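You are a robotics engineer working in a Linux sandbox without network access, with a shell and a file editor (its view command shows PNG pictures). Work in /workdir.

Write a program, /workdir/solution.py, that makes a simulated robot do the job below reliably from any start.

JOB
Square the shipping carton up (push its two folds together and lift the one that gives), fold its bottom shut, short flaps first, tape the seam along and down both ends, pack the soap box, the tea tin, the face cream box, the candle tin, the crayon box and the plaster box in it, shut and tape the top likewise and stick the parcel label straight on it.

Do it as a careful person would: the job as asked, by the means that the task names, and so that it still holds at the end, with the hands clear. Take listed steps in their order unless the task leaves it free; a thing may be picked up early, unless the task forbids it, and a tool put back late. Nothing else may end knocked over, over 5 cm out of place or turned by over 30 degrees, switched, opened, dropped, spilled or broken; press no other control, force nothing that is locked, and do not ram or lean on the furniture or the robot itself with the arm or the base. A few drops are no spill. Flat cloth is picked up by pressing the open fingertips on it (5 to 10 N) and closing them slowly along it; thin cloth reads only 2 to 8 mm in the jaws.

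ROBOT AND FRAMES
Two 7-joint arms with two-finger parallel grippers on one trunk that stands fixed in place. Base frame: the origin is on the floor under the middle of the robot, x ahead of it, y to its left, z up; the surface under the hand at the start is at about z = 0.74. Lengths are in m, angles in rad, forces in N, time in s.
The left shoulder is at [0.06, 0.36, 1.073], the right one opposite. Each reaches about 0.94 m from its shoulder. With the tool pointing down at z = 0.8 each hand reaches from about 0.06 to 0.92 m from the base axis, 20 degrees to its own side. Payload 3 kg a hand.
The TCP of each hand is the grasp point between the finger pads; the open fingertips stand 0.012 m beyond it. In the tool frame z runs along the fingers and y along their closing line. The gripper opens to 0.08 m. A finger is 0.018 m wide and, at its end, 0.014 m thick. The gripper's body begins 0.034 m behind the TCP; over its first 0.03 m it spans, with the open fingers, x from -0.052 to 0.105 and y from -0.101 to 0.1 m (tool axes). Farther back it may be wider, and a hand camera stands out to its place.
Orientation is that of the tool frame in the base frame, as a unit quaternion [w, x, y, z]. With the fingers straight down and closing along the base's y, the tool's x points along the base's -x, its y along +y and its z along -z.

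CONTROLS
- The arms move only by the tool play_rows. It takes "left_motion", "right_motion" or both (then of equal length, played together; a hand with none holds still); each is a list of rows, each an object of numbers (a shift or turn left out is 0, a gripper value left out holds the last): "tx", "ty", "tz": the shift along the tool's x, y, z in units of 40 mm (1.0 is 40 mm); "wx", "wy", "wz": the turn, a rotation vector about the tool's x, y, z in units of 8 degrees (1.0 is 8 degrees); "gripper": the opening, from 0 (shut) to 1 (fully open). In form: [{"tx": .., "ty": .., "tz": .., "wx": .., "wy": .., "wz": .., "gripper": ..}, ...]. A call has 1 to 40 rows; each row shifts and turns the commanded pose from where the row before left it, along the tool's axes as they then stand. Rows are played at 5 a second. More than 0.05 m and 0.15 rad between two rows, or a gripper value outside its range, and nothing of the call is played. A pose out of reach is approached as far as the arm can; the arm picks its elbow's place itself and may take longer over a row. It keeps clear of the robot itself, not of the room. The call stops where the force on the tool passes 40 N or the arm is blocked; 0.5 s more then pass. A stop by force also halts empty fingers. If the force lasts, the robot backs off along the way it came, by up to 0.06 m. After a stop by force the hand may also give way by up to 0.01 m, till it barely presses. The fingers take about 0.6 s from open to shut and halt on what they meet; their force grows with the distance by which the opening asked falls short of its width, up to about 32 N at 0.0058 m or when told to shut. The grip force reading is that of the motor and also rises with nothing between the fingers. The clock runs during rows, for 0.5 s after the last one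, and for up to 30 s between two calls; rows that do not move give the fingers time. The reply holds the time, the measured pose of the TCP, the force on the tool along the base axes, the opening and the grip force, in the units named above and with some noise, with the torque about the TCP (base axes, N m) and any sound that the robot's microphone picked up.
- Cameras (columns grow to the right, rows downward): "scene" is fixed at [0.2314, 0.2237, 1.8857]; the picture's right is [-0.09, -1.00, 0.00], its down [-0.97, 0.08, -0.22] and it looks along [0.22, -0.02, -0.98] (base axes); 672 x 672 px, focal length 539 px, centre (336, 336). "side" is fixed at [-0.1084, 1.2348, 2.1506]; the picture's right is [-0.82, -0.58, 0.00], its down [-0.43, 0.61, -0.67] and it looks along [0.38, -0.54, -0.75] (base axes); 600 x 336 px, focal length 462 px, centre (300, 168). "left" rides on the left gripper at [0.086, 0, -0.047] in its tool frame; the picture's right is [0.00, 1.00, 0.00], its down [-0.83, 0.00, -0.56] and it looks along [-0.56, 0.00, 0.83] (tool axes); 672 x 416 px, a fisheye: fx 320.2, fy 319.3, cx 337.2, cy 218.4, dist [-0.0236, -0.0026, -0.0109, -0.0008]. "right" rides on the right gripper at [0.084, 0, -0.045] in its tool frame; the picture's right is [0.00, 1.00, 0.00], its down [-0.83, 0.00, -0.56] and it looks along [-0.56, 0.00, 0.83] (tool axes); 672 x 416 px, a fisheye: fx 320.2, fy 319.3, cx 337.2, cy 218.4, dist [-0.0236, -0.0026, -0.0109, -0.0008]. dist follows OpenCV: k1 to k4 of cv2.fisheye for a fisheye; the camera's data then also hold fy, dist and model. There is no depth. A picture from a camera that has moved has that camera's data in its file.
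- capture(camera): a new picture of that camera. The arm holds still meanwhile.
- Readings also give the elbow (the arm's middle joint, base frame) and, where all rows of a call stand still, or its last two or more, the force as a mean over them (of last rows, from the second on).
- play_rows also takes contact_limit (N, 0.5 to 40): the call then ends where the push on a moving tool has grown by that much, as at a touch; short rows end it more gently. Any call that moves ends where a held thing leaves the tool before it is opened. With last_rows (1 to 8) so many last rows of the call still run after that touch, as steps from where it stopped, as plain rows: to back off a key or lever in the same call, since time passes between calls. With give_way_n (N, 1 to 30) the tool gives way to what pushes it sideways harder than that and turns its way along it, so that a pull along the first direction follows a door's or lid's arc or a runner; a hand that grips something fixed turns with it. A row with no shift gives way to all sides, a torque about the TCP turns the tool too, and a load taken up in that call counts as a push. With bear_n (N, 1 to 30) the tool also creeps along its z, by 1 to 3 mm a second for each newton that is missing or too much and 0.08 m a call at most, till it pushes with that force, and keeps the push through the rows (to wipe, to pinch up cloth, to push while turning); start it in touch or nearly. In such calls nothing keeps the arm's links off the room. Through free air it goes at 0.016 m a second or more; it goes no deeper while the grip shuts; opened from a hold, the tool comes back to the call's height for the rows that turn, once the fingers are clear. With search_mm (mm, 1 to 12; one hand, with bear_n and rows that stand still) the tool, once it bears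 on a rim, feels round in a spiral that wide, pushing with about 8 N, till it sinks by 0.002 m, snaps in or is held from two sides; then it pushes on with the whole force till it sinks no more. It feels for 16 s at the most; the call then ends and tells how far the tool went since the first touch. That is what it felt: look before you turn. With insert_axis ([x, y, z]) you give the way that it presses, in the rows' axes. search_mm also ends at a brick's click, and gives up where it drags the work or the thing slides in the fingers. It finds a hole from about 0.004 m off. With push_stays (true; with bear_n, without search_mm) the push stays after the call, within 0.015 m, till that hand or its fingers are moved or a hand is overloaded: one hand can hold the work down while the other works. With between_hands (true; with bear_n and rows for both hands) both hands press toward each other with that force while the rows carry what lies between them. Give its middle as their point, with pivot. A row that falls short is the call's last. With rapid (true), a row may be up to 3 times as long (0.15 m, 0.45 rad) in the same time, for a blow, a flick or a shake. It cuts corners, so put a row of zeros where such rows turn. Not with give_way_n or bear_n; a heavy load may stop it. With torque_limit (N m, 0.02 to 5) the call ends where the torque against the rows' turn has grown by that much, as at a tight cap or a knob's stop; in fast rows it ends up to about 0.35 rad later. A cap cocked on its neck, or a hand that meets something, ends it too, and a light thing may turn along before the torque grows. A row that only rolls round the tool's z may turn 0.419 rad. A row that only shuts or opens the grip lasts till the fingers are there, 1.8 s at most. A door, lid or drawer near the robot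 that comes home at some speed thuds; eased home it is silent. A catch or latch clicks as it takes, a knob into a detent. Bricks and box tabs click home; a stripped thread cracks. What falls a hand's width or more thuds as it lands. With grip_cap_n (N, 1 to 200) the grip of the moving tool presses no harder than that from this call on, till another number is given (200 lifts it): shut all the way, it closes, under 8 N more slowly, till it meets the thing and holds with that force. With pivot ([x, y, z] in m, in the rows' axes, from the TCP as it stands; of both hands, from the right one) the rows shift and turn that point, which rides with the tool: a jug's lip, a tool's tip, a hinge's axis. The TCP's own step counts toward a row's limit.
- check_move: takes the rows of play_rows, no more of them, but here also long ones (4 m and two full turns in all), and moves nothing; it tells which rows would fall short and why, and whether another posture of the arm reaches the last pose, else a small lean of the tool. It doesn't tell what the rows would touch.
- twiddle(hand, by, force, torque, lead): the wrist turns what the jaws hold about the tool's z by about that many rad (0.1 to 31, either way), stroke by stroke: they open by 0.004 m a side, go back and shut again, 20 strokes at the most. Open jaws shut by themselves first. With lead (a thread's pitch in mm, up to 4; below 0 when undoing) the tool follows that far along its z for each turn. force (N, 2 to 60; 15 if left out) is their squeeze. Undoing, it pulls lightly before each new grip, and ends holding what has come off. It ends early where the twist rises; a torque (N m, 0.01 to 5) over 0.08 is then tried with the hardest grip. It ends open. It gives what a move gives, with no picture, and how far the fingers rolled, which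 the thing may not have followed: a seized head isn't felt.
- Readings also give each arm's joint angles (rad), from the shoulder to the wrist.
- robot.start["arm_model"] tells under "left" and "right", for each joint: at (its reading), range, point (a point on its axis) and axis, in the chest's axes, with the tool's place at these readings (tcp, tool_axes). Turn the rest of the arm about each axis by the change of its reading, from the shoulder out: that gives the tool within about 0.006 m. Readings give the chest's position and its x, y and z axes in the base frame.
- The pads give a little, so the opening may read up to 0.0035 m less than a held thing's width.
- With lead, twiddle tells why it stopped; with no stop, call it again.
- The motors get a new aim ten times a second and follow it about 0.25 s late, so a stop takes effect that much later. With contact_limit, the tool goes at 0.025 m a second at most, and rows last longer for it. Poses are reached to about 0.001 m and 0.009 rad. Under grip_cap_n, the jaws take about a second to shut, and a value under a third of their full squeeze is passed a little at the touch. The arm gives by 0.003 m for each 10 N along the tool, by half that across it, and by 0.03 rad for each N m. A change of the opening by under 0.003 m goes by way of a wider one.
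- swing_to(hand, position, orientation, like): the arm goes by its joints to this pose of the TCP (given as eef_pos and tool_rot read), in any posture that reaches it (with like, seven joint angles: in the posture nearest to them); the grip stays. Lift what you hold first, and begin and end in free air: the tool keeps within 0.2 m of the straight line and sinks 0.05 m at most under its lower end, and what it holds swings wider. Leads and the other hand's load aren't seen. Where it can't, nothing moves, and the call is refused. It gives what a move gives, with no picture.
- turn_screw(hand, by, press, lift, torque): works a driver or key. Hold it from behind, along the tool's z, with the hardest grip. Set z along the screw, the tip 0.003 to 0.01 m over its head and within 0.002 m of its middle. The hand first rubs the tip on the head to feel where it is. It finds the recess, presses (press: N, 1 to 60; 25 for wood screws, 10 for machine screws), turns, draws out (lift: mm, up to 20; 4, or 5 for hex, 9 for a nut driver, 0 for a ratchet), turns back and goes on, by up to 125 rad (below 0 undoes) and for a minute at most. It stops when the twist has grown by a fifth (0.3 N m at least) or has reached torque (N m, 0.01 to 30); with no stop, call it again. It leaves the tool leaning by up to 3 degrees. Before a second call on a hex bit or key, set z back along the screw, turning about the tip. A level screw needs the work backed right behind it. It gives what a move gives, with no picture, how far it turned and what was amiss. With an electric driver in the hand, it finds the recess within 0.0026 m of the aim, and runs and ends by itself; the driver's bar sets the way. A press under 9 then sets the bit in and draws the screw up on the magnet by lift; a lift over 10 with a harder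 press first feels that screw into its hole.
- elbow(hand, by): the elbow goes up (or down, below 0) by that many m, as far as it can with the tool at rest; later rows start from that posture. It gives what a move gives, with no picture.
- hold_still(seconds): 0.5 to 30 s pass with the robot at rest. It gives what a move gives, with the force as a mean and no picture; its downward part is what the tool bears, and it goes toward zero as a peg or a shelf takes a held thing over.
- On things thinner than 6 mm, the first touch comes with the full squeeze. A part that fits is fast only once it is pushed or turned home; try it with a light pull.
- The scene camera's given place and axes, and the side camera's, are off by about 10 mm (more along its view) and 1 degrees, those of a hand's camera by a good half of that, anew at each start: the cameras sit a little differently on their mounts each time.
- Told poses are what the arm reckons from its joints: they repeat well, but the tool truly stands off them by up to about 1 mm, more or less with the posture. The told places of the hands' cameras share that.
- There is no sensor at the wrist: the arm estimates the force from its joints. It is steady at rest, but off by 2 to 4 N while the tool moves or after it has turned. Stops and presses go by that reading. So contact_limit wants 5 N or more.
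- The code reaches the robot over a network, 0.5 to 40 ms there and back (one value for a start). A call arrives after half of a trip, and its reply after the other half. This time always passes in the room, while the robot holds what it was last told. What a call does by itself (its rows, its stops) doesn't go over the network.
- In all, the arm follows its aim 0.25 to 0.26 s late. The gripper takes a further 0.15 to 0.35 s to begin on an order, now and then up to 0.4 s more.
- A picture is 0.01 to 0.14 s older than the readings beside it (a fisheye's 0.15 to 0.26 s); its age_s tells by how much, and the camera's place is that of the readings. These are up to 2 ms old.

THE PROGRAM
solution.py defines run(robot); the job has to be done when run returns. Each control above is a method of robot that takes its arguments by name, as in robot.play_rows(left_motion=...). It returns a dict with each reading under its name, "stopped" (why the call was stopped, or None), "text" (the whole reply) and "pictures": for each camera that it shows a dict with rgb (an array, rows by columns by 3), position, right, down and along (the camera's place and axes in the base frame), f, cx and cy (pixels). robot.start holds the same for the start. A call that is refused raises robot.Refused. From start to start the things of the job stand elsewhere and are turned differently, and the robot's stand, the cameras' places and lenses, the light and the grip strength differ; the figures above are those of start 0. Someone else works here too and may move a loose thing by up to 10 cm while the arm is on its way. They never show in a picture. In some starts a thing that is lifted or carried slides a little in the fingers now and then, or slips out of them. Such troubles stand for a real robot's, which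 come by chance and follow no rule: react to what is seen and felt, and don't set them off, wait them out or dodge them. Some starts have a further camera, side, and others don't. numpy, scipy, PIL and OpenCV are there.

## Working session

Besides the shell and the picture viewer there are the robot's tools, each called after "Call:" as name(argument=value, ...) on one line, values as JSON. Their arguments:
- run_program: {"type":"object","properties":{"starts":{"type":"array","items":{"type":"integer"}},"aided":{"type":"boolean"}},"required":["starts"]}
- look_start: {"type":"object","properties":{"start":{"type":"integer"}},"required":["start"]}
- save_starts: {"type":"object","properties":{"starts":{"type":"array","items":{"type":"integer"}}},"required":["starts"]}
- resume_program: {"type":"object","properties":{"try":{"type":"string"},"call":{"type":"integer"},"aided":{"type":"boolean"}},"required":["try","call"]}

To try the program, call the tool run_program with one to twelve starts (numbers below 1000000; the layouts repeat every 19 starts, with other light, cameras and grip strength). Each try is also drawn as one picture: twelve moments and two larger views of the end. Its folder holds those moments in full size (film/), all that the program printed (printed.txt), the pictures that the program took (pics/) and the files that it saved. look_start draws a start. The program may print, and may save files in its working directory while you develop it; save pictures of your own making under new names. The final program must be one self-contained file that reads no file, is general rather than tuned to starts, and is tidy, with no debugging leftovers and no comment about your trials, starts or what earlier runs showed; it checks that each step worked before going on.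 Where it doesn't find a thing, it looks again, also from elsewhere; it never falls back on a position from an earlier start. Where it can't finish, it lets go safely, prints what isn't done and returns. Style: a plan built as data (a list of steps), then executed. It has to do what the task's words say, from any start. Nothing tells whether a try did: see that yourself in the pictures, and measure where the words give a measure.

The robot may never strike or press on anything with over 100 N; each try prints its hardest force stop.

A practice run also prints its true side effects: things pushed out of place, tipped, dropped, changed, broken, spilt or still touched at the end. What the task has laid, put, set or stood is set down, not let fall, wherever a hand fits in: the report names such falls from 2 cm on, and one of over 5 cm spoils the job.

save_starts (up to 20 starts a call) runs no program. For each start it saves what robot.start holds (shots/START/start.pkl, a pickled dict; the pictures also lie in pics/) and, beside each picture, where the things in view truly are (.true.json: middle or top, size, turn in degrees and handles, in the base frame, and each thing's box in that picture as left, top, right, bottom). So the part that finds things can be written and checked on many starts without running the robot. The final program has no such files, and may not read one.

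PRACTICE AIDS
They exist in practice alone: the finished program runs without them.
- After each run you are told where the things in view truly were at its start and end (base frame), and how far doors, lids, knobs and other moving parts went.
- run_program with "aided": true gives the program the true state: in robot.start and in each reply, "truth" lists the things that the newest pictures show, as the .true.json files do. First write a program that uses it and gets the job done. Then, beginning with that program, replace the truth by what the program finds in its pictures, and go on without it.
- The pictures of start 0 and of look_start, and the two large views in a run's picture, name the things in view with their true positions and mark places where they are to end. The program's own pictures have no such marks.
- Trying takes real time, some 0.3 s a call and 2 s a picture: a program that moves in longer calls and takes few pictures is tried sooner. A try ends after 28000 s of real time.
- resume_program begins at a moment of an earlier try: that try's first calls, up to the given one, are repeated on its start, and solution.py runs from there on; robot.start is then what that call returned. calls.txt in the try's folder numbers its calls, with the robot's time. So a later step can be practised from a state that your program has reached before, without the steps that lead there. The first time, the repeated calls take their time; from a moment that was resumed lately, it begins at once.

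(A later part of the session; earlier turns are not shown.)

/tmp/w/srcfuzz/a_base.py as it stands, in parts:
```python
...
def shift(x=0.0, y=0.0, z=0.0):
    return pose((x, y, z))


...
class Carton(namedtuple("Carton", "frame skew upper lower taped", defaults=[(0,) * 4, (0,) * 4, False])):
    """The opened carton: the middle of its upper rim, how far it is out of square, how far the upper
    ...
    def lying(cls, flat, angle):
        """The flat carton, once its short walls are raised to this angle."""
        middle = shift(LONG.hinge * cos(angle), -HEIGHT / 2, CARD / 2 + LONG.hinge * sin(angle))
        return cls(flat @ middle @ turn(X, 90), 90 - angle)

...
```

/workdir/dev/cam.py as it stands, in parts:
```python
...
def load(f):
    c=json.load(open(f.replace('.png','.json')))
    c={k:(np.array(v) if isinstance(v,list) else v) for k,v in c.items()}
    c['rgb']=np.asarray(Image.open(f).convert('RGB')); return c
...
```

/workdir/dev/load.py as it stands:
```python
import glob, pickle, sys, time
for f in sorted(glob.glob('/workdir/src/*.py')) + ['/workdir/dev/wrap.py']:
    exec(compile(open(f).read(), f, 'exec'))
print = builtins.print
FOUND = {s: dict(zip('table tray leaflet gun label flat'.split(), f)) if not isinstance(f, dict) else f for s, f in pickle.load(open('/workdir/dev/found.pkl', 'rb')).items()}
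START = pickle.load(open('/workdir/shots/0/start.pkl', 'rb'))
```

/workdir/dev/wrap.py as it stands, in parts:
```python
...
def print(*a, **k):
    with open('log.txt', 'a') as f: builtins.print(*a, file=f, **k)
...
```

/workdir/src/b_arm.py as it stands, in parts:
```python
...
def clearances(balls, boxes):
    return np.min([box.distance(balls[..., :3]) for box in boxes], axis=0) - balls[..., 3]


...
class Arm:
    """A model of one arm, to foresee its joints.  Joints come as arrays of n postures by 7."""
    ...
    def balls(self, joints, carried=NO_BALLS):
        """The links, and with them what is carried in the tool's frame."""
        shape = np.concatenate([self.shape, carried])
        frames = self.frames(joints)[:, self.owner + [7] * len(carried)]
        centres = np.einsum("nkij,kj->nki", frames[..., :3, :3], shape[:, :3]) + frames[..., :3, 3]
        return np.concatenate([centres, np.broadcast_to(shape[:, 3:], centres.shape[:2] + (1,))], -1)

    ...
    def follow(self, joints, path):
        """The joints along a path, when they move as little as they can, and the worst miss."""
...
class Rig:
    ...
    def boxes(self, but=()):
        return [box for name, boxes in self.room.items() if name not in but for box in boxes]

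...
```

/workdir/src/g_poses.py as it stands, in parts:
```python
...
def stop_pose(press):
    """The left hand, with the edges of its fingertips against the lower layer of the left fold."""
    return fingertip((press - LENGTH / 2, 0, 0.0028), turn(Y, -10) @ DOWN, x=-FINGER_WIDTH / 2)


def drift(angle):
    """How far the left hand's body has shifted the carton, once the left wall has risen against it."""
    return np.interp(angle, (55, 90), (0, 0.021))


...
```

View /workdir/runs/072_start68/film/03_82s.png

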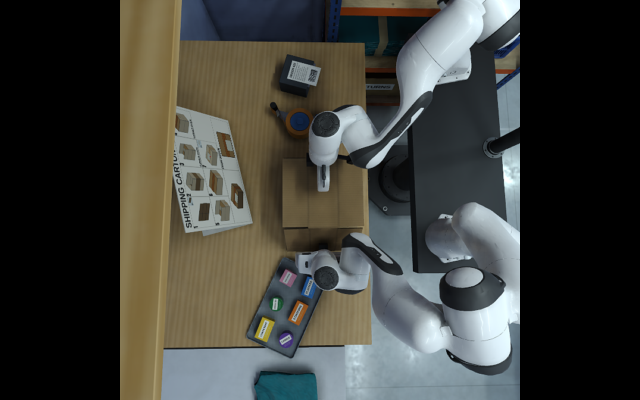

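```bash
cd /workdir && cat dev/wrap.py | head -120; ls runs/072_start68/pics | head -40
```

```text
# ============================================================ dev only
import builtins, pickle, time, traceback, base64, zlib
np.set_printoptions(suppress=True, linewidth=200, precision=4)
def print(*a, **k):
    with open('log.txt', 'a') as f: builtins.print(*a, file=f, **k)
def xyyaw(f): return f"({f[0,3]:.3f},{f[1,3]:.3f},{yaw_of(f):.0f})"
class Spy:
    """logs every call"""
    def __init__(self, robot, n=0):
        self._r, self.start, self.Refused = robot, robot.start, robot.Refused
        self.truth = {e['name']: e for e in robot.start.get('truth') or []}; self.last = robot.start; self.n = n; self.shots = 0; self.was = {}; self.known = {}
    def state(self, r):
        T = {n.replace('shipping carton', 'C'): e for n, e in self.truth.items()}; new = {}
        for n, e in sorted(T.items()):
            if 'now' in e and n not in ('C back wall', 'C right wall'): new[''.join(w[0] for w in n.split()[1:])] = (vec(e['now']), 1.5)
        if 'C' in T: new['C'] = (vec(*vec(*T['C']['centre']) * 1000, T['C']['yaw'], T['C']['tilt']), 1.5)
        for n, e in T.items():
            if n[0] != 'C' and 'centre' in e:
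                p = vec(*e.get('handles', [e['centre']])[0]); held = False
                for h in HANDS:
                    w, x, y, z = r[h + '_tool_rot']; R = Rotation.from_quat([x, y, z, w]).inv(); d = R.apply(p - r[h + '_eef_pos'])
                    if norm(d) < .075 and r[h + '_gripper_force'] > 12: new[n[:6] + '@' + h[0]] = (np.r_[d * 1000, R.apply(vec(*e['centre']) - r[h + '_eef_pos'])[1:] * 1000 if 'gun' in n else []], 2.5); held = True
                if not held: new[n[:6]] = (vec(*p * 1000, e['yaw'], e['tilt']), 2.5)
        out = []
        for k, (v, tol) in new.items():
            if k not in self.was and '@' not in k and k != 'C': self.was[k] = v
            elif k not in self.was or np.abs(self.was[k] - v).max() > tol: self.was[k] = v; out.append(k.replace(' ', '') + '=' + ','.join(f'{x:.0f}' for x in v))
        return ' '.join(out)
    def __getattr__(self, name):
        def call(**kw):
            r = getattr(self._r, name)(**kw); self.n += 1
            if r.get('truth'): self.truth = {e['name']: e for e in r['truth']}
            self.known.update(self.truth)
            if name == 'capture': self.shots += 1; return r
            self.last = r
            hs = [h for h in HANDS if h + '_motion' in kw or kw.get('hand') == h] or HANDS
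            rows = max([len(v) for k, v in kw.items() if k.endswith('_motion')] or [0])
            f = lambda v, n: ','.join(f'{x:.{n}f}' for x in v)
            print(f"  #{self.n} {name[:4]}{rows or ''} t={r['t']:.1f}", *[f"{h[0].upper()}({f(r[h + '_eef_pos'], 3)}) F({f(r[h + '_force'], 0)}) o{r[h + '_opening'] * 1000:.1f}{' M%.1f' % r[h + '_torque'][1] if .02 < r[h + '_opening'] < .029 else ''}" for h in hs], '|', self.state(r),
                  *[l for l in r['text'].split('\n') if l.startswith('heard')], ('STOP ' + r['stopped'][:110]) if r['stopped'] else '')
            return r
        return call
def room_from(table, tray, leaflet, gun, label):
    return {"table": [Box(table, (0, 0.6, -0.1), (0.8, -TABLE_WIDTH, 0))], **furniture(table), "tray": tray_boxes(tray), "leaflet": leaflet_boxes(leaflet), "gun": gun_boxes(gun), "feeder": feeder_boxes(label)}
000_left.json
000_left.png
000_right.json
000_right.png
000_scene.json
000_scene.png
000_side.json
000_side.png
003_left.json
003_left.png
004_right.json
004_right.png
008_left.json
008_left.png
009_right.json
009_right.png
012_left.json
012_left.png
013_right.json
013_right.png
017_left.json
017_left.png
018_right.json
018_right.png
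021_left.json
021_left.png
022_right.json
022_right.png
026_left.json
026_left.png
027_right.json
027_right.png
036_left.json
036_left.png
037_right.json
037_right.png
052_scene.json
052_scene.png
062_left.json
062_left.png
```

```bash
cd /workdir && cat dev/exe.py; cat dev/res; cat dev/aid.py | head -80
```

```text
def state_of(job):
    d = {k: tuple(v) if isinstance(v, Carton) else v for k, v in vars(job).items() if k not in ('rig', 'eyes', 'put_down', 'otherwise')}
    d['items'] = {n: i.place for n, i in job.items.items()}
    return dict(job=d, aim=job.rig.aim, load=job.rig.load, joints={h: job.rig.joints(h) for h in HANDS}, opening={h: job.rig.opening(h) for h in HANDS}, room={n: [(b.frame, b.half, isinstance(b, Drum)) for b in bs] for n, bs in job.rig.room.items()}, eyes={k: v for k, v in vars(job.eyes).items() if k in ('mounts', 'wood')}, ang=ANG)
def restore(job, s):
    vars(job).update(s['job']); job.tries = Counter(); job.items = {i.name: i._replace(place=job.items[i.name]) for i in ITEMS if i.name in job.items}; job.carton = job.carton and Carton(*job.carton); job.rig.aim, job.rig.load = s['aim'], s['load']
    job.rig.room = {n: [(Drum if d else Box)(f, -h, h) for f, h, d in bs] for n, bs in s['room'].items()}; vars(job.eyes).update(s['eyes']); ANG.update(s['ang'])
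    if len(job.rig.load['right']): job.put_down['right'] = job.lower_gun if not job.rig.room['gun'] else lambda: 0
def run(robot):
    global SPY, JOB
    SPY = Spy(robot); JOB = job = Job(SPY); states = {}; first = 0
    if 'RESUME' in globals():
        first, SPY.n, s, globals()['LAST'] = min(pickle.loads(zlib.decompress(base64.b64decode(RESUME))), key=lambda e: sum(norm(pickle.loads(e[2])['joints'][h] - job.rig.joints(h)) for h in HANDS)); restore(job, pickle.loads(s))
    def wrapped(k, step):
        def action(job, *a):
            global STEP; STEP = k
            states.setdefault(k, (k, SPY.n, pickle.dumps(state_of(job)))); pickle.dump(states, open('states.pkl', 'wb'))
            print(f'== {k} {step.title} (call {SPY.n}, cpu {time.process_time():.0f}, {time.strftime("%H:%M")})')
            try: step.action(job, *a)
            except (Trouble, robot.Refused) as e:
                where = '>'.join(f'{f.name}:{f.lineno}' for f in traceback.extract_tb(e.__traceback__)[1:3]); print('TROUBLE', where); builtins.print(f'trouble {k} #{SPY.n} {where} {str(e)[:70]}')
                SPY.capture(camera='scene'); raise
        return step._replace(action=action)
    try: left = execute(job, [wrapped(*ks) for ks in enumerate(PLAN)][:globals().get('LAST', 99) + 1], first)
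    except Exception: print(traceback.format_exc()); builtins.print('CRASH', traceback.format_exc()[-300:]); return
    builtins.print('flaws', job.flaws, 'left', len(left))
#!/bin/bash
# res "run:first:last run:first:last ..." [extra parts] -> solution.py for resume_program
cd /workdir; spec=$1; shift
python3 - <<P
import pickle, zlib, base64, glob
all = []
for s in "$spec".split():
    d, k, last = s.split(':'); d = d.replace('_', '_start') if 'start' not in d else d
    e = pickle.load(open(f'runs/{d}/states.pkl', 'rb'))[int(k)]; all.append((*e, int(last))); print(d, 'call', e[1])
open('/tmp/resume.py', 'w').write(f"RESUME = {base64.b64encode(zlib.compress(pickle.dumps(all)))!r}\n")
P
./build dev/wrap.py dev/aid.py dev/exe.py /tmp/resume.py "$@"

# ---- truth in place of sight
SPY = None; JOB = None; SHOTS = []; USE = globals().get('USE', ())
def body_points(wall, ang):
    """name -> (centre, pivot) in the frame with the bottom's rim up"""
    c = Carton(pose(), 90 - wall, [ang.get(n + ' bottom flap', 0) for n in ('left', 'right', 'front', 'back')], [ang.get(n + ' top flap', 0) for n in ('left', 'right', 'front', 'back')])
    names = [f'{s} {p}' for s in ('left', 'right', 'front', 'back') for p in ('wall', 'bottom flap', 'top flap')]
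    return c, {n: (apply(f, (0, 0, l / 2)), f[:3, 3]) for n, (f, h, l) in zip(names, c.panels())}
ANG = {}
def true_carton(truth, guess=None, raw=False):
    T = {(n[16:] or 'front wall'): e for n, e in truth.items() if n.startswith('shipping carton') and 'inside' not in n}
    for n, e in T.items():
        if 'now' in e: ANG['wall' if 'wall' in n else n] = 180 - e['now'] if n == 'back wall' else e['now']
    c, P = body_points(ANG.get('wall', 90), ANG); a, b = [], []
    for n, e in T.items():
        a.append(P[n][0]); b.append(e['centre'])
        if 'flap' in n: a.append(P[n][1]); b.append(e['pivot'])
    a, b = np.array(a), np.array(b); R, rms = Rotation.align_vectors(b - b.mean(0), a - a.mean(0))
    c = c._replace(frame=pose(b.mean(0) - R.apply(a.mean(0)), R.as_matrix()))
    if c.frame[2, 2] < -.7 and not raw:
        c = Carton(c.frame @ shift(z=-HEIGHT) @ turn(Y, 180), -c.skew, [c.lower[k] for k in (1, 0, 2, 3)], [c.upper[k] for k in (1, 0, 2, 3)])
    return c
def true_flat(T):
    c = T.get('shipping carton inside')
    if 'shipping carton' in T: C = vec(*T['shipping carton']['centre'][:2]); yaw = T['shipping carton']['yaw']
    elif c: yaw = c['yaw']; C = vec(*c['top'][:2]) + vec(-sin(yaw), cos(yaw)) * 0.0445
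    else:
        k = true_carton(T); yaw = yaw_of(k.frame); C = apply(list(k.panels())[6][0], (0, 0, HEIGHT / 2))[:2]
    if 'shipping carton back wall' in T:
        e = vec(*T['shipping carton back wall']['pivot'][:2]) - C; yaw = math.degrees(math.atan2(e[1], e[0]))
    return level(*C, TABLE, yaw)
def true_gun(T):
    e = T['blue tape gun']; return level(*e['handles'][0][:2], GUN_HEIGHT, e['yaw'])
def true_label(T):
    e = T['parcel label']; return level(*e['centre'], wrap(e['yaw'] + 90, 180))
def true_items(T):
    return {i: level(*T[i.name]['centre'][:2], T[i.name]['foot_top_z'][0], T[i.name]['yaw']) for i in ITEMS if i.name in T}
def show_carton(c): return f"{xyyaw(c.frame if abs(c.frame[2, 0]) < .7 else c.frame @ turn(Z, -90))} sk {c.skew:.0f} {np.int32(np.round(c.upper))}"
def record(kind, views, *args):
    SHOTS.append(dict(kind=kind, step=STEP, views=[(v.hand, v.number, v.frame, v.balls) for v in views], wood=JOB.eyes.wood, args=[tuple(a) if isinstance(a, tuple) else a for a in args], truth=dict(SPY.truth), ang=dict(ANG)))
    pickle.dump(SHOTS, open('shots.pkl', 'wb'))
_view_init = View.__init__
def _init(self, picture, hand, balls):
    _view_init(self, picture, hand, balls); self.number, self.balls = SPY.shots if SPY else 0, balls
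View.__init__ = _init
REAL = {n: globals().get(n) for n in ('find_carton', 'find_flat', 'find_gun', 'find_label', 'find_item', 'handle_share', 'untaped', 'share_inside', 'fit_item')}
def find_carton(views, guess, *more):
    seen = REAL['find_carton'](views, guess, *more)
    try:
        c = true_carton(SPY.truth)
        if np.trace(c.frame[:3, :2].T @ guess.frame[:3, :2]) < 0: c = Carton(c.frame @ turn(Z, 180), c.skew, *[[a[k] for k in (1, 0, 3, 2)] for a in c[2:4]])
    except Exception: c = None
    record('carton', views, guess, c or seen or guess, *more)
    if seen is None: print('CARTON NOT SEEN; guess', show_carton(guess), 'truth', c and show_carton(c))
    else: print('CARTON', show_carton(seen), 'moved', (apart(seen.frame, guess.frame) * vec(1000, 1)).round(), *(['err', ((seen.frame - c.frame)[:2, 3] * 1000).round(), round(apart(seen.frame, c.frame)[1]), round(seen.skew - c.skew), round(np.abs(np.subtract(seen.upper, c.upper)).max())] if c else []))
    return seen
def compare(kind, true, views, *a, **k):
    try: f = true(SPY.truth)
    except Exception: f = None
    seen = REAL['find_' + kind](*a, views, **k); record(kind, views, k, *a)
    print(kind.upper(), *[i.name[:4] for i in a], seen is not None and xyyaw(seen), *([] if f is None else ['truth', xyyaw(f)] if seen is None else ['err', ((seen - f)[:2, 3] * 1000).round(), round(wrap(yaw_of(seen) - yaw_of(f), 90))])); return seen
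def find_flat(views, yaws=(-75, 105), **k): return compare('flat', true_flat, views, yaws=yaws, **k)
def find_gun(views, **k): return compare('gun', true_gun, views, **k)
def find_label(views, z=FEEDER_TOP, raised=0.0, **k):
    r = compare('label', true_label, views, z=z, raised=raised, **k)
    return JOB.label_place() if raised and globals().get('BLIND_LABEL') else r
def find_item(items, views, **k):
    seen = REAL['find_item'](items, views, **k); record('item', views, k, items[0]); e = SPY.truth.get(items[0].name)
    print('ITEM', items[0].name[:4], seen is not None and xyyaw(seen.place), *([seen.size] if seen and len(items) > 1 else []), *([] if e is None else ['truth', e['centre']] if seen is None else ['err', ((seen.place[:3, 3] + seen.size[2] / 2 * Z - e['centre']) * 1000).round(), round(wrap(yaw_of(seen.place) - e['yaw'], 90)) * (seen.shape != 'tin')])); return seen
def untaped(views, c):
    r = REAL['untaped'](views, c); record('tape', views, c); e = LENGTH / 2 + CARD
    f = lambda L: ''.join(str(int(np.clip(10 * tape_contrast(views, c, *s), 0, 9))) for s in L)
    print('TAPE', r, f([(-e, z, -X) for z in sweep(-.08, -.005, .005)]), f([(x, CARD / 2, Z) for x in sweep(-.11, .11, .02)]), f([(e, z, X) for z in sweep(-.005, -.08, .005)])); return r
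def share_inside(item, views, c):
    r = REAL['share_inside'](item, views, c); record('inside', views, item, c); print(f'INSIDE {r:.2f}'); return r
def fit_item(item, views, place, reach=0.01, *a):
    r = REAL['fit_item'](item, views, place, reach, *a)
    if reach > .01: record('fingers', views, item, place); print(f'FINGERS {apart(r[0].place, place)[0] * 1000:.0f} q{r[1]:.2f}')
    return r
_way = Rig.way
```

```bash
cd /workdir && cat src/a_base.py; grep -h "stopped in row.*left hand" runs/06[0-9]*/log.txt runs/07*/log.txt | cut -c1-200 | head -30
```

```text
"""Sets up a flat shipping carton, tapes its bottom, packs it, tapes its top and labels it.

The file has four parts: geometry, motion (Arm, Rig), sight (View, Eyes) and the job, whose
steps are listed in PLAN at the end.  Poses are 4 x 4 matrices in the base frame, lengths are
in metres, and angles are in degrees except for joint angles.
"""
import itertools
import math
from collections import Counter, namedtuple
from contextlib import suppress

import cv2
import numpy as np
from scipy.ndimage import maximum_filter1d
from scipy.optimize import least_squares
from scipy.spatial.transform import Rotation

# ---------------------------------------------------------------------------- geometry

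X, Y, Z = np.eye(3)
HANDS = ("left", "right")
inv, norm = np.linalg.inv, np.linalg.norm


class Trouble(Exception):
    """A step did not come out as it should."""


class FellShort(Trouble):
    """An arm did not get to its aim."""


def vec(*values):
    return np.array(values, float)


def unit(v):
    return v / norm(v, axis=-1, keepdims=True)


def sin(angle):
    return np.sin(np.radians(angle))


def cos(angle):
    return np.cos(np.radians(angle))


def pose(position=(0, 0, 0), rotation=np.eye(3)):
    matrix = np.eye(4)
    matrix[:3, :3], matrix[:3, 3] = rotation, position
    return matrix


def shift(x=0.0, y=0.0, z=0.0):
    return pose((x, y, z))


def lifted(frame, by):
    return shift(z=by) @ frame


def turn(axis, angle):
    return pose(rotation=cv2.Rodrigues(axis * math.radians(angle))[0])


def level(x, y, z, yaw):
    """An upright frame, turned about the vertical."""
    return shift(x, y, z) @ turn(Z, yaw)


def axes(z, x):
    """The frame with this z axis whose x axis lies nearest to x."""
    z = unit(z)
    x = unit(x - z * (x @ z))
    return pose(rotation=np.column_stack([x, np.cross(z, x), z]))


def yaw_of(frame):
    return math.degrees(math.atan2(frame[1, 0], frame[0, 0]))


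def wrap(angle, period=360):
    return (angle + period / 2) % period - period / 2


def apply(frame, points):
    return np.asarray(points) @ frame[:3, :3].T + frame[:3, 3]


def apart(a, b):
    """The distance and the angle between two poses."""
    cosine = (np.trace(a[:3, :3].T @ b[:3, :3]) - 1) / 2
    return norm(a[:3, 3] - b[:3, 3]), math.degrees(math.acos(np.clip(cosine, -1, 1)))


def between(a, b, share):
    swing = Rotation.from_matrix(a[:3, :3].T @ b[:3, :3]).as_rotvec()
    return pose(a[:3, 3] + share * (b[:3, 3] - a[:3, 3]),
                a[:3, :3] @ Rotation.from_rotvec(swing * share).as_matrix())


def sweep(start, end, step):
    """Evenly spaced values from start to end, no farther apart than step."""
    return np.linspace(start, end, math.ceil(abs(end - start) / step) + 1)


class Box:
    """A solid between two corners of a frame."""

    def __init__(self, frame, low, high):
        low, high = vec(*low), vec(*high)
        self.frame, self.half = frame @ pose((low + high) / 2), np.abs(high - low) / 2

    def local(self, points):
        return (points - self.frame[:3, 3]) @ self.frame[:3, :3]

    def distance(self, points):
        beyond = np.abs(self.local(points)) - self.half
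        return norm(np.maximum(beyond, 0), axis=-1) + np.minimum(beyond.max(-1), 0)

    def entry(self, eye, points):
        """At what share of the way from the eye to each point this box begins; infinite if it is missed."""
        start, half = self.local(eye), np.maximum(self.half - 0.0012, 0.0002)
        way = self.local(points) - start + 1e-12
        a, b = (-half - start) / way, (half - start) / way
        enters, leaves = np.minimum(a, b).max(-1), np.maximum(a, b).min(-1)
        return np.where((enters < leaves) & (leaves > 0), enters, np.inf)


class Drum(Box):
    """The upright cylinder inside a box."""

    def distance(self, points):
        local = self.local(points)
        beyond = np.stack([norm(local[..., :2], axis=-1), np.abs(local[..., 2])], -1) - self.half[1:]
        return norm(np.maximum(beyond, 0), axis=-1) + np.minimum(beyond.max(-1), 0)


# ---------------------------------------------------------------------------- the things

TABLE = 0.74
TABLE_DEPTH, TABLE_WIDTH = 0.76, 1.2
TRAY_FLOOR = TABLE + 0.004

# The carton's inside.  Its frames have x along its length and y across it.
LENGTH, WIDTH, HEIGHT, CARD = 0.24, 0.17, 0.102, 0.0035
FLAT_TOP = 0.0125
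LABEL_LENGTH, LABEL_WIDTH, FEEDER_TOP = 0.114, 0.076, TABLE + 0.075

# A pair of flaps: their outward direction, their hinges' distance from the middle and height
# over the rim, their length, half their width, and the place of the first of them in SIDES.
Flaps = namedtuple("Flaps", "out hinge height length half first")
SHORT = Flaps(X, (LENGTH + CARD) / 2, -0.004, 0.0855, 0.082, 0)
LONG = Flaps(Y, (WIDTH + CARD) / 2, 0.0, 0.0855, 0.118, 2)
SIDES = ((SHORT, -1), (SHORT, 1), (LONG, -1), (LONG, 1))
UPRIGHT_RIM = TABLE + CARD / 2 + HEIGHT
UPTURNED_RIM = TABLE + LONG.length + HEIGHT
FLOOR = TABLE + 0.0075


class Carton(namedtuple("Carton", "frame skew upper lower taped", defaults=[(0,) * 4, (0,) * 4, False])):
    """The opened carton: the middle of its upper rim, how far it is out of square, how far the upper
    and lower flaps are folded inward (in the order of SIDES), and whether the upper seam is taped."""

    @classmethod
    def lying(cls, flat, angle):
        """The flat carton, once its short walls are raised to this angle."""
        middle = shift(LONG.hinge * cos(angle), -HEIGHT / 2, CARD / 2 + LONG.hinge * sin(angle))
        return cls(flat @ middle @ turn(X, 90), 90 - angle)

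    def panels(self):
        """Wall, upper and lower flap of each side: a frame on its hinge, half its width, its length."""
        across = vec(sin(self.skew), cos(self.skew), 0)
        for (flaps, side), upper, lower in zip(SIDES, self.upper, self.lower):
            out, along = (X, across) if flaps is SHORT else (across, -X)
            wall = self.frame @ pose(side * flaps.hinge * out + flaps.height * Z) @ axes(Z, side * along)
            foot = wall @ shift(z=-HEIGHT - 2 * flaps.height)
            yield foot, SHORT.hinge + LONG.hinge - flaps.hinge, HEIGHT + 2 * flaps.height
            yield wall @ turn(X, -upper), flaps.half, flaps.length
            yield foot @ turn(X, lower - 180), flaps.half, flaps.length

    def boxes(self):
        return [Box(frame, (-half, -CARD / 2, 0), (half, CARD / 2, length)) for frame, half, length in self.panels()]


# The tape gun's frame: the middle of its handle, x toward the roller, z up as it lies.
GUN_HEIGHT = TABLE + 0.029
ROLL, ROLL_RADIUS, CORE_RADIUS = vec(0.130, 0.026, 0.024), 0.054, 0.037
ROLLER = vec(0.235, -0.033, 0)


class Item(namedtuple("Item", "name colour size shape row side place", defaults=[None])):
    """A thing to be packed.  It is gripped across its second size; row and side say where it goes,
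    along and across the carton; place is the middle of its foot."""

    def restings(self):
        """As it stands, and on each side that it may fall on."""
        length, width, height = self.size
        sizes = [(length, height, width)] + [(height, width, length)] * (length > width)
        return [self] + [self._replace(size=size, shape=self.shape.replace("tin", "lying tin")) for size in sizes]

    def turns(self):
        """The turns after which it looks the same."""
        return range(0, 360, 15 if self.shape == "tin" else 90 if self.size[0] == self.size[1] else 180)

    def box(self):
        solid = Drum if self.shape == "tin" else Box
        return solid(self.place, vec(*self.size) * (-0.5, -0.5, 0), vec(*self.size) * (0.5, 0.5, 1))


SOAP = Item("soap box", "yellow", (0.075, 0.048, 0.028), "box", 1, -1)
TEA = Item("tea tin", "green", (0.050, 0.050, 0.042), "tin", 1, 1)
CREAM = Item("face cream box", "pink", (0.048, 0.048, 0.042), "box", -1, 1)
CANDLE = Item("candle tin", "purple", (0.052, 0.052, 0.034), "tin", 0, 1)
CRAYONS = Item("crayon box", "orange", (0.078, 0.045, 0.020), "box", -1, -1)
PLASTERS = Item("plaster box", "blue", (0.070, 0.044, 0.026), "box", 0, -1)
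ITEMS = (SOAP, TEA, CREAM, CANDLE, CRAYONS, PLASTERS)
  #246 play1 t=471.6 L(0.407,0.117,0.767) F(-2,-1,3) o47.8 |  STOP stopped in row 1 (left hand): the force on the tool changed by as much as was asked; the commanded pose now li
  #271 play1 t=508.4 L(0.395,0.173,0.782) F(0,0,-0) o48.5 |  STOP stopped in row 1 (left hand): the force on the tool changed by as much as was asked; the commanded pose now li
  #296 play1 t=546.1 L(0.344,0.162,0.784) F(0,0,1) o47.8 |  STOP stopped in row 1 (left hand): the force on the tool changed by as much as was asked; the commanded pose now li
  #347 play1 t=615.5 L(0.353,0.104,0.763) F(-0,-2,0) o44.3 | candle@l=67,24,-7 STOP stopped in row 1 (left hand): the force on the tool changed by as much as was asked; the commanded pose now li
  #38 play15 t=66.0 L(0.452,0.342,0.754) F(-0,1,0) o30.1 R(0.552,-0.040,0.767) F(4,-1,-2) o79.6 |  STOP stopped in row 11 (left hand): the force on the tool passed its limit at 40 N (the readings are 
Trouble in the step 'square the carton up': stopped in row 11 (left hand): the force on the tool passed its limit at 40 N (the readings are from after the stop); the commanded pose is now the measured
  #40 play1 t=67.2 L(0.452,0.342,0.754) F(-2,0,-2) o40.0 |  STOP stopped in row 1 (left hand): the force on the tool passed its limit at 40 N (the readings are from after the 
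  #260 play1 t=476.7 L(0.409,0.121,0.768) F(1,-0,1) o47.7 |  STOP stopped in row 1 (left hand): the force on the tool changed by as much as was asked; the commanded pose now li
  #276 play1 t=496.1 L(0.479,0.523,0.801) F(-1,0,2) o63.7 | teati=514,523,765,143,0 STOP stopped in row 1 (left hand): the force on the tool changed by as much as was asked; the commanded pose now li
  #331 play1 t=566.4 L(0.397,0.181,0.780) F(0,1,2) o48.8 |  STOP stopped in row 1 (left hand): the force on the tool changed by as much as was asked; the commanded pose now li
  #356 play1 t=600.5 L(0.346,0.168,0.783) F(-0,0,2) o47.7 |  STOP stopped in row 1 (left hand): the force on the tool changed by as much as was asked; the commanded pose now li
  #402 play1 t=659.9 L(0.356,0.111,0.769) F(-1,-1,-1) o44.3 | candle@l=69,27,-1 STOP stopped in row 1 (left hand): the force on the tool changed by as much as was asked; the commanded pose now li
  #429 play1 t=697.1 L(0.383,0.115,0.762) F(0,-2,0) o42.5 | candle@l=70,0,-3 STOP stopped in row 1 (left hand): the force on the tool changed by as much as was asked; the commanded pose now li
  #203 play1 t=382.6 L(0.555,-0.006,0.767) F(3,-0,4) o47.8 |  STOP stopped in row 1 (left hand): the force on the tool changed by as much as was asked; the commanded pose now li
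  #228 play1 t=416.1 L(0.561,0.049,0.781) F(-0,-1,1) o48.5 |  STOP stopped in row 1 (left hand): the force on the tool changed by as much as was asked; the commanded pose now li
  #253 play1 t=449.8 L(0.510,0.054,0.782) F(0,-3,1) o47.8 |  STOP stopped in row 1 (left hand): the force on the tool changed by as much as was asked; the commanded pose now li
  #343 play1 t=567.4 L(0.504,-0.002,0.763) F(-2,2,2) o44.4 | candle@l=65,28,-7 STOP stopped in row 1 (left hand): the force on the tool changed by as much as was asked; the commanded pose now li
  #368 play1 t=601.9 L(0.533,-0.008,0.762) F(-1,2,0) o42.7 | candle@l=69,-1,-3 STOP stopped in row 1 (left hand): the force on the tool changed by as much as was asked; the commanded pose now li
  #207 play13 t=379.4 L(0.565,0.333,0.903) F(-1,-1,0) o0.0 |  STOP stopped in row 3 (left hand): the held thing left the tool; the commanded pose is now the measured one
Trouble in the step 'pack the soap box': stopped in row 3 (left hand): the held thing left the tool; the commanded pose is now the measured one
  #260 play1 t=450.3 L(0.582,-0.002,0.764) F(1,-1,0) o48.6 |  STOP stopped in row 1 (left hand): the force on the tool changed by as much as was asked; the commanded pose now li
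  #285 play1 t=483.6 L(0.590,0.059,0.780) F(-2,1,-1) o48.9 |  STOP stopped in row 1 (left hand): the force on the tool changed by as much as was asked; the commanded pose now li
  #310 play1 t=517.5 L(0.537,0.065,0.783) F(2,1,1) o47.7 |  STOP stopped in row 1 (left hand): the force on the tool changed by as much as was asked; the commanded pose now li
  #356 play1 t=580.3 L(0.530,0.007,0.763) F(-1,2,1) o44.5 | candle@l=69,27,-7 STOP stopped in row 1 (left hand): the force on the tool changed by as much as was asked; the commanded pose now li
  #197 play1 t=357.7 L(0.587,-0.002,0.767) F(-0,-0,-0) o47.9 |  STOP stopped in row 1 (left hand): the force on the tool changed by as much as was asked; the commanded pose now li
  #266 play1 t=445.3 L(0.597,0.057,0.780) F(-0,0,0) o48.8 |  STOP stopped in row 1 (left hand): the force on the tool changed by as much as was asked; the commanded pose now li
  #291 play1 t=479.9 L(0.546,0.064,0.784) F(0,0,2) o47.9 |  STOP stopped in row 1 (left hand): the force on the tool changed by as much as was asked; the commanded pose now li
  #337 play1 t=539.7 L(0.538,0.006,0.763) F(-2,-0,2) o44.7 | candle@l=67,23,-6 STOP stopped in row 1 (left hand): the force on the tool changed by as much as was asked; the commanded pose now li
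  #259 play1 t=496.1 L(0.701,0.699,0.785) F(-0,-1,2) o62.0 | soapb=701,663,758,-43,0 STOP stopped in row 1 (left hand): the force on the tool changed by as much as was asked; the commanded pose now li
  #314 play1 t=584.2 L(0.542,0.056,0.766) F(-0,-1,1) o47.8 |  STOP stopped in row 1 (left hand): the force on the tool changed by as much as was asked; the commanded pose now li
```

```bash
cd /workdir && cat dev/dry.py | head -60; cat > /tmp/t.py <<'E'
import pickle,sys,glob
src=''.join(open(f).read() for f in sorted(glob.glob('/workdir/src/*.py')))
exec(src)
st=pickle.load(open('/workdir/runs/072_start68/states.pkl','rb'))
s=pickle.loads(st[3][2]); flat=s['job']['flat']; print(flat.round(3))
import os
print([d for d in os.listdir('/workdir/shots')])
S=pickle.load(open('/workdir/shots/11/start.pkl','rb'))
print(S['chest position'])
arm=Arm('left',S['arm_model']['left'],S['chest position'])
goal=flat@stop_pose(0.008)
q,_=arm.follow(np.array([[-1,.6,.7,2.4,-.5,.4,-1.5]]),[goal]*5)
q=q[-1]; print(q, arm.low, arm.high)
b=arm.balls(q)[0]
for a in (40,50,61,70,80,90):
    c=Carton.lying(flat@shift(drift(a)),a)
    g=clearances(b,c.boxes()); k=g.argmin(); print(a,g.min().round(3),arm.owner[k],b[k].round(3))
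E
python3 /tmp/t.py
```

```text
"""dry.py [-v] starts: the plan on a kinematic robot, with things where they are expected"""
import sys, os; sys.path.insert(0, '/workdir/dev'); from fake import Fake
exec(open('/workdir/dev/load.py').read())
LAY = pickle.load(open('/workdir/dev/layouts.pkl', 'rb')); V = '-v' in sys.argv
exec(open('/workdir/dev/exe.py').read()); ANG = {}
def layout(n):
    """n >= 19: layout n % 19 seen from another stand"""
    f = dict(FOUND[n % 19]); T = LAY[n % 19]; r = np.random.default_rng(n)
    d = vec(r.choice([.25, .3, .35, .4, .45]), r.choice([.55, .6, .65, .7, .75]), TABLE) - f['table'][:3, 3] if n >= 19 else 0 * X; d[2] = 0
    f = {k: pose(d) @ v @ (level(*r.normal(0, .003, 2), 0, r.normal(0, 1)) if n >= 19 and k != 'table' else pose()) for k, v in f.items()}
    return f, {i.name: dict(T[i.name], centre=d + T[i.name]['centre']) for i in ITEMS}
def dry(n):
    f, T = layout(n); worst = {}; cur = [None]
    def watch(s, e):
        for h, err in e.items():
            b = job.rig.arms[h].balls(s.q[h][None], np.concatenate([hand_balls(s.op[h]), job.rig.load[h] * (1, 1, 1, .4 if h == 'left' or 'label' in cur[0] else 1)]))[0]
            o = HANDS[h == 'left']; ob = job.rig.arms[o].balls(s.q[o][None], np.concatenate([hand_balls(s.op[o]), job.rig.load[o]]))[0]
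            vals = {h[0] + ' miss': .004 - np.max(err), 'arms': spacing(b, ob) - .005, **{h[0] + ' ' + k: clearance(b[12:], v) + (.003 if k == 'table' else 0 if k == 'items' else -.005) for k, v in job.rig.room.items() if v and k != 'carton' and not (k == 'tray' and 'pack' in cur[0]) and not (k == 'gun' and 'tape gun' in cur[0] and 'reach' not in cur[0]) and not (k == 'feeder' and 'label' in cur[0])}}
            for k, v in vals.items():
                if v < worst.get(k, (0,))[0] and not (k == 'r table' and 'tape gun' in cur[0]):
                    own = job.rig.arms[h].owner + [7] * 99; tag = ''
                    if k == 'arms': i, j = np.unravel_index((norm(b[:, None, :3] - ob[:, :3], axis=-1) - b[:, None, 3] - ob[:, 3]).argmin(), (len(b), len(ob))); tag = f'{h[0]}{own[i]}-{own[j]}'
                    elif 'miss' not in k: tag = own[12 + np.min([x.distance(b[12:, :3]) - b[12:, 3] for x in job.rig.room[k[2:]]], 0).argmin()]
                    worst[k] = (round(float(v), 3), tag, *[fr.lineno for fr in traceback.extract_stack() if 'h_job' in fr.filename])
    r = Fake(n % 19, watch); job = Job(r)
    job.eyes.take = lambda *h: job.rig.wait() or [0, 0]; job.eyes.calibrate = job.eyes.corrected = lambda v: v
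    items = {i.name: i._replace(place=level(*T[i.name]['centre'][:2], TRAY_FLOOR, 0 if i.shape == 'tin' else T[i.name]['yaw'])) for i in ITEMS}
    globals().update(TopView=lambda *a: 0, find_carton=lambda v, g, *o: g, handle_share=lambda *v: 1, untaped=lambda *a: [], share_inside=lambda *a: 1, fit_item=lambda i, *a: (i, 1), find_item=lambda i, *a, **k: items[i[0].name],
                     **{'find_' + n: lambda *a, n=n, **k: f[n] if getattr(job, n) is None else getattr(job, n) for n in f})
    globals()['find_label'] = lambda v, z=None, r=0, **k: f['label'] if z is None else job.label_place()
    job.rig.force = lambda h: vec(0, 10 * own_side(h), 20) * r.calls
    jaws = job.rig.jaws; way0 = job.rig.way
    def way(h, *a):
        w = way0(h, *a)
        if '-w' in sys.argv and (w.swings or w.strain > .03): print('    way', h, [fr.lineno for fr in traceback.extract_stack() if 'h_job' in fr.filename], f'strain {w.strain:.2f}', 'SWING' if w.swings else '', w.trail[0].round(2), w.trail[-1].round(2))
        return w
    job.rig.way = way
    def fake_jaws(h, o):
        if o == 0: o = .022 if 'take the tape' in cur[0] else step.arguments[0].size[1] if 'pack' in cur[0] else .003 if 'bring' in cur[0] else 0
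        return jaws(h, o)
    job.rig.jaws = fake_jaws; go0 = job.rig.go
    def go(*a, **k):
        if 'room for taping' in cur[0] and 'contact_limit' in k:
            p = apply(inv(job.leaflet) @ k['left'], (-.009, 0, .012)); c = -.16 ** 2 / p[1]; job.leaflet = job.leaflet @ shift(.095, c) @ turn(Z, -math.degrees((p[0] - .018) / (p[1] - c))) @ shift(-.095, -c); print(n, 'NUDGE', p.round(3), xyyaw(job.leaflet))
        return go0(*a, **k)
    job.rig.go = go
    first, last = (int(os.environ.get(k, v)) for k, v in (('F', 0), ('L', 99)))
    for k, step in list(enumerate(PLAN))[first:last + 1]:
        if k == first and k: s, (r.q, r.op, r.aim) = pickle.load(open(f'/tmp/w/s{n}_{k}', 'rb')); restore(job, s); job.rig.wait()
        pickle.dump((state_of(job), (r.q, r.op, r.aim)), open(f'/tmp/w/s{n}_{k}', 'wb'))
        cur[0] = step.title; worst.clear(); t, sw, c = r.t, r.swings, time.process_time()
        try: step.action(job, *step.arguments); msg = ''
        except Trouble as e: msg = 'TROUBLE ' + str(e) + ' @' + str([fr.lineno for fr in traceback.extract_tb(sys.exc_info()[2]) if 'h_job' in fr.filename])
        bad = {k: v for k, v in worst.items() if v[0] < -.002}
        if V or bad or msg: print(n, k, step.title, f't={r.t - t:.0f} swings={r.swings - sw} cpu={time.process_time() - c:.1f}', bad or '', msg, xyyaw(job.carton.frame if job.carton else job.flat))
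        if msg: break
    print(n, f'total t={r.t:.0f} swings={r.swings} calls={r.calls}', 'edge', f['table'][0, 3].round(2), 'work', xyyaw(job.work_spot()), flush=True)
    return job
if __name__ == '__main__':
    for n in [int(a) for a in sys.argv[1:] if a[0] != '-']: job = dry(n)
[[ 0.006  1.     0.     0.53 ]
 [-1.     0.006  0.     0.289]
 [ 0.     0.     1.     0.74 ]
 [ 0.     0.     0.     1.   ]]
['3', '8', '5', '17', '9', '2', '11', '13', '6', '14', '7', '0', '10', '18', '15', '12', '16', '4', '1']
[0.0, -0.0001, 1.073]
[[-0.88083541  0.61752159  0.60304007  2.39385882 -0.55649614  0.32785281
  -1.38618077]] [-2.86234 -1.72788 -2.86234  0.10472 -2.86234 -0.57596 -3.64774] [2.86234 1.72788 2.86234 3.03687 2.86234 3.12414 2.07694]
40 0.079 6 [0.53  0.435 0.883 0.043]
50 0.065 6 [0.53  0.435 0.883 0.043]
61 0.042 4 [0.43  0.391 0.967 0.058]
70 0.022 4 [0.43  0.391 0.967 0.058]
80 0.002 4 [0.43  0.391 0.967 0.058]
90 -0.008 4 [0.43  0.391 0.967 0.058]
```

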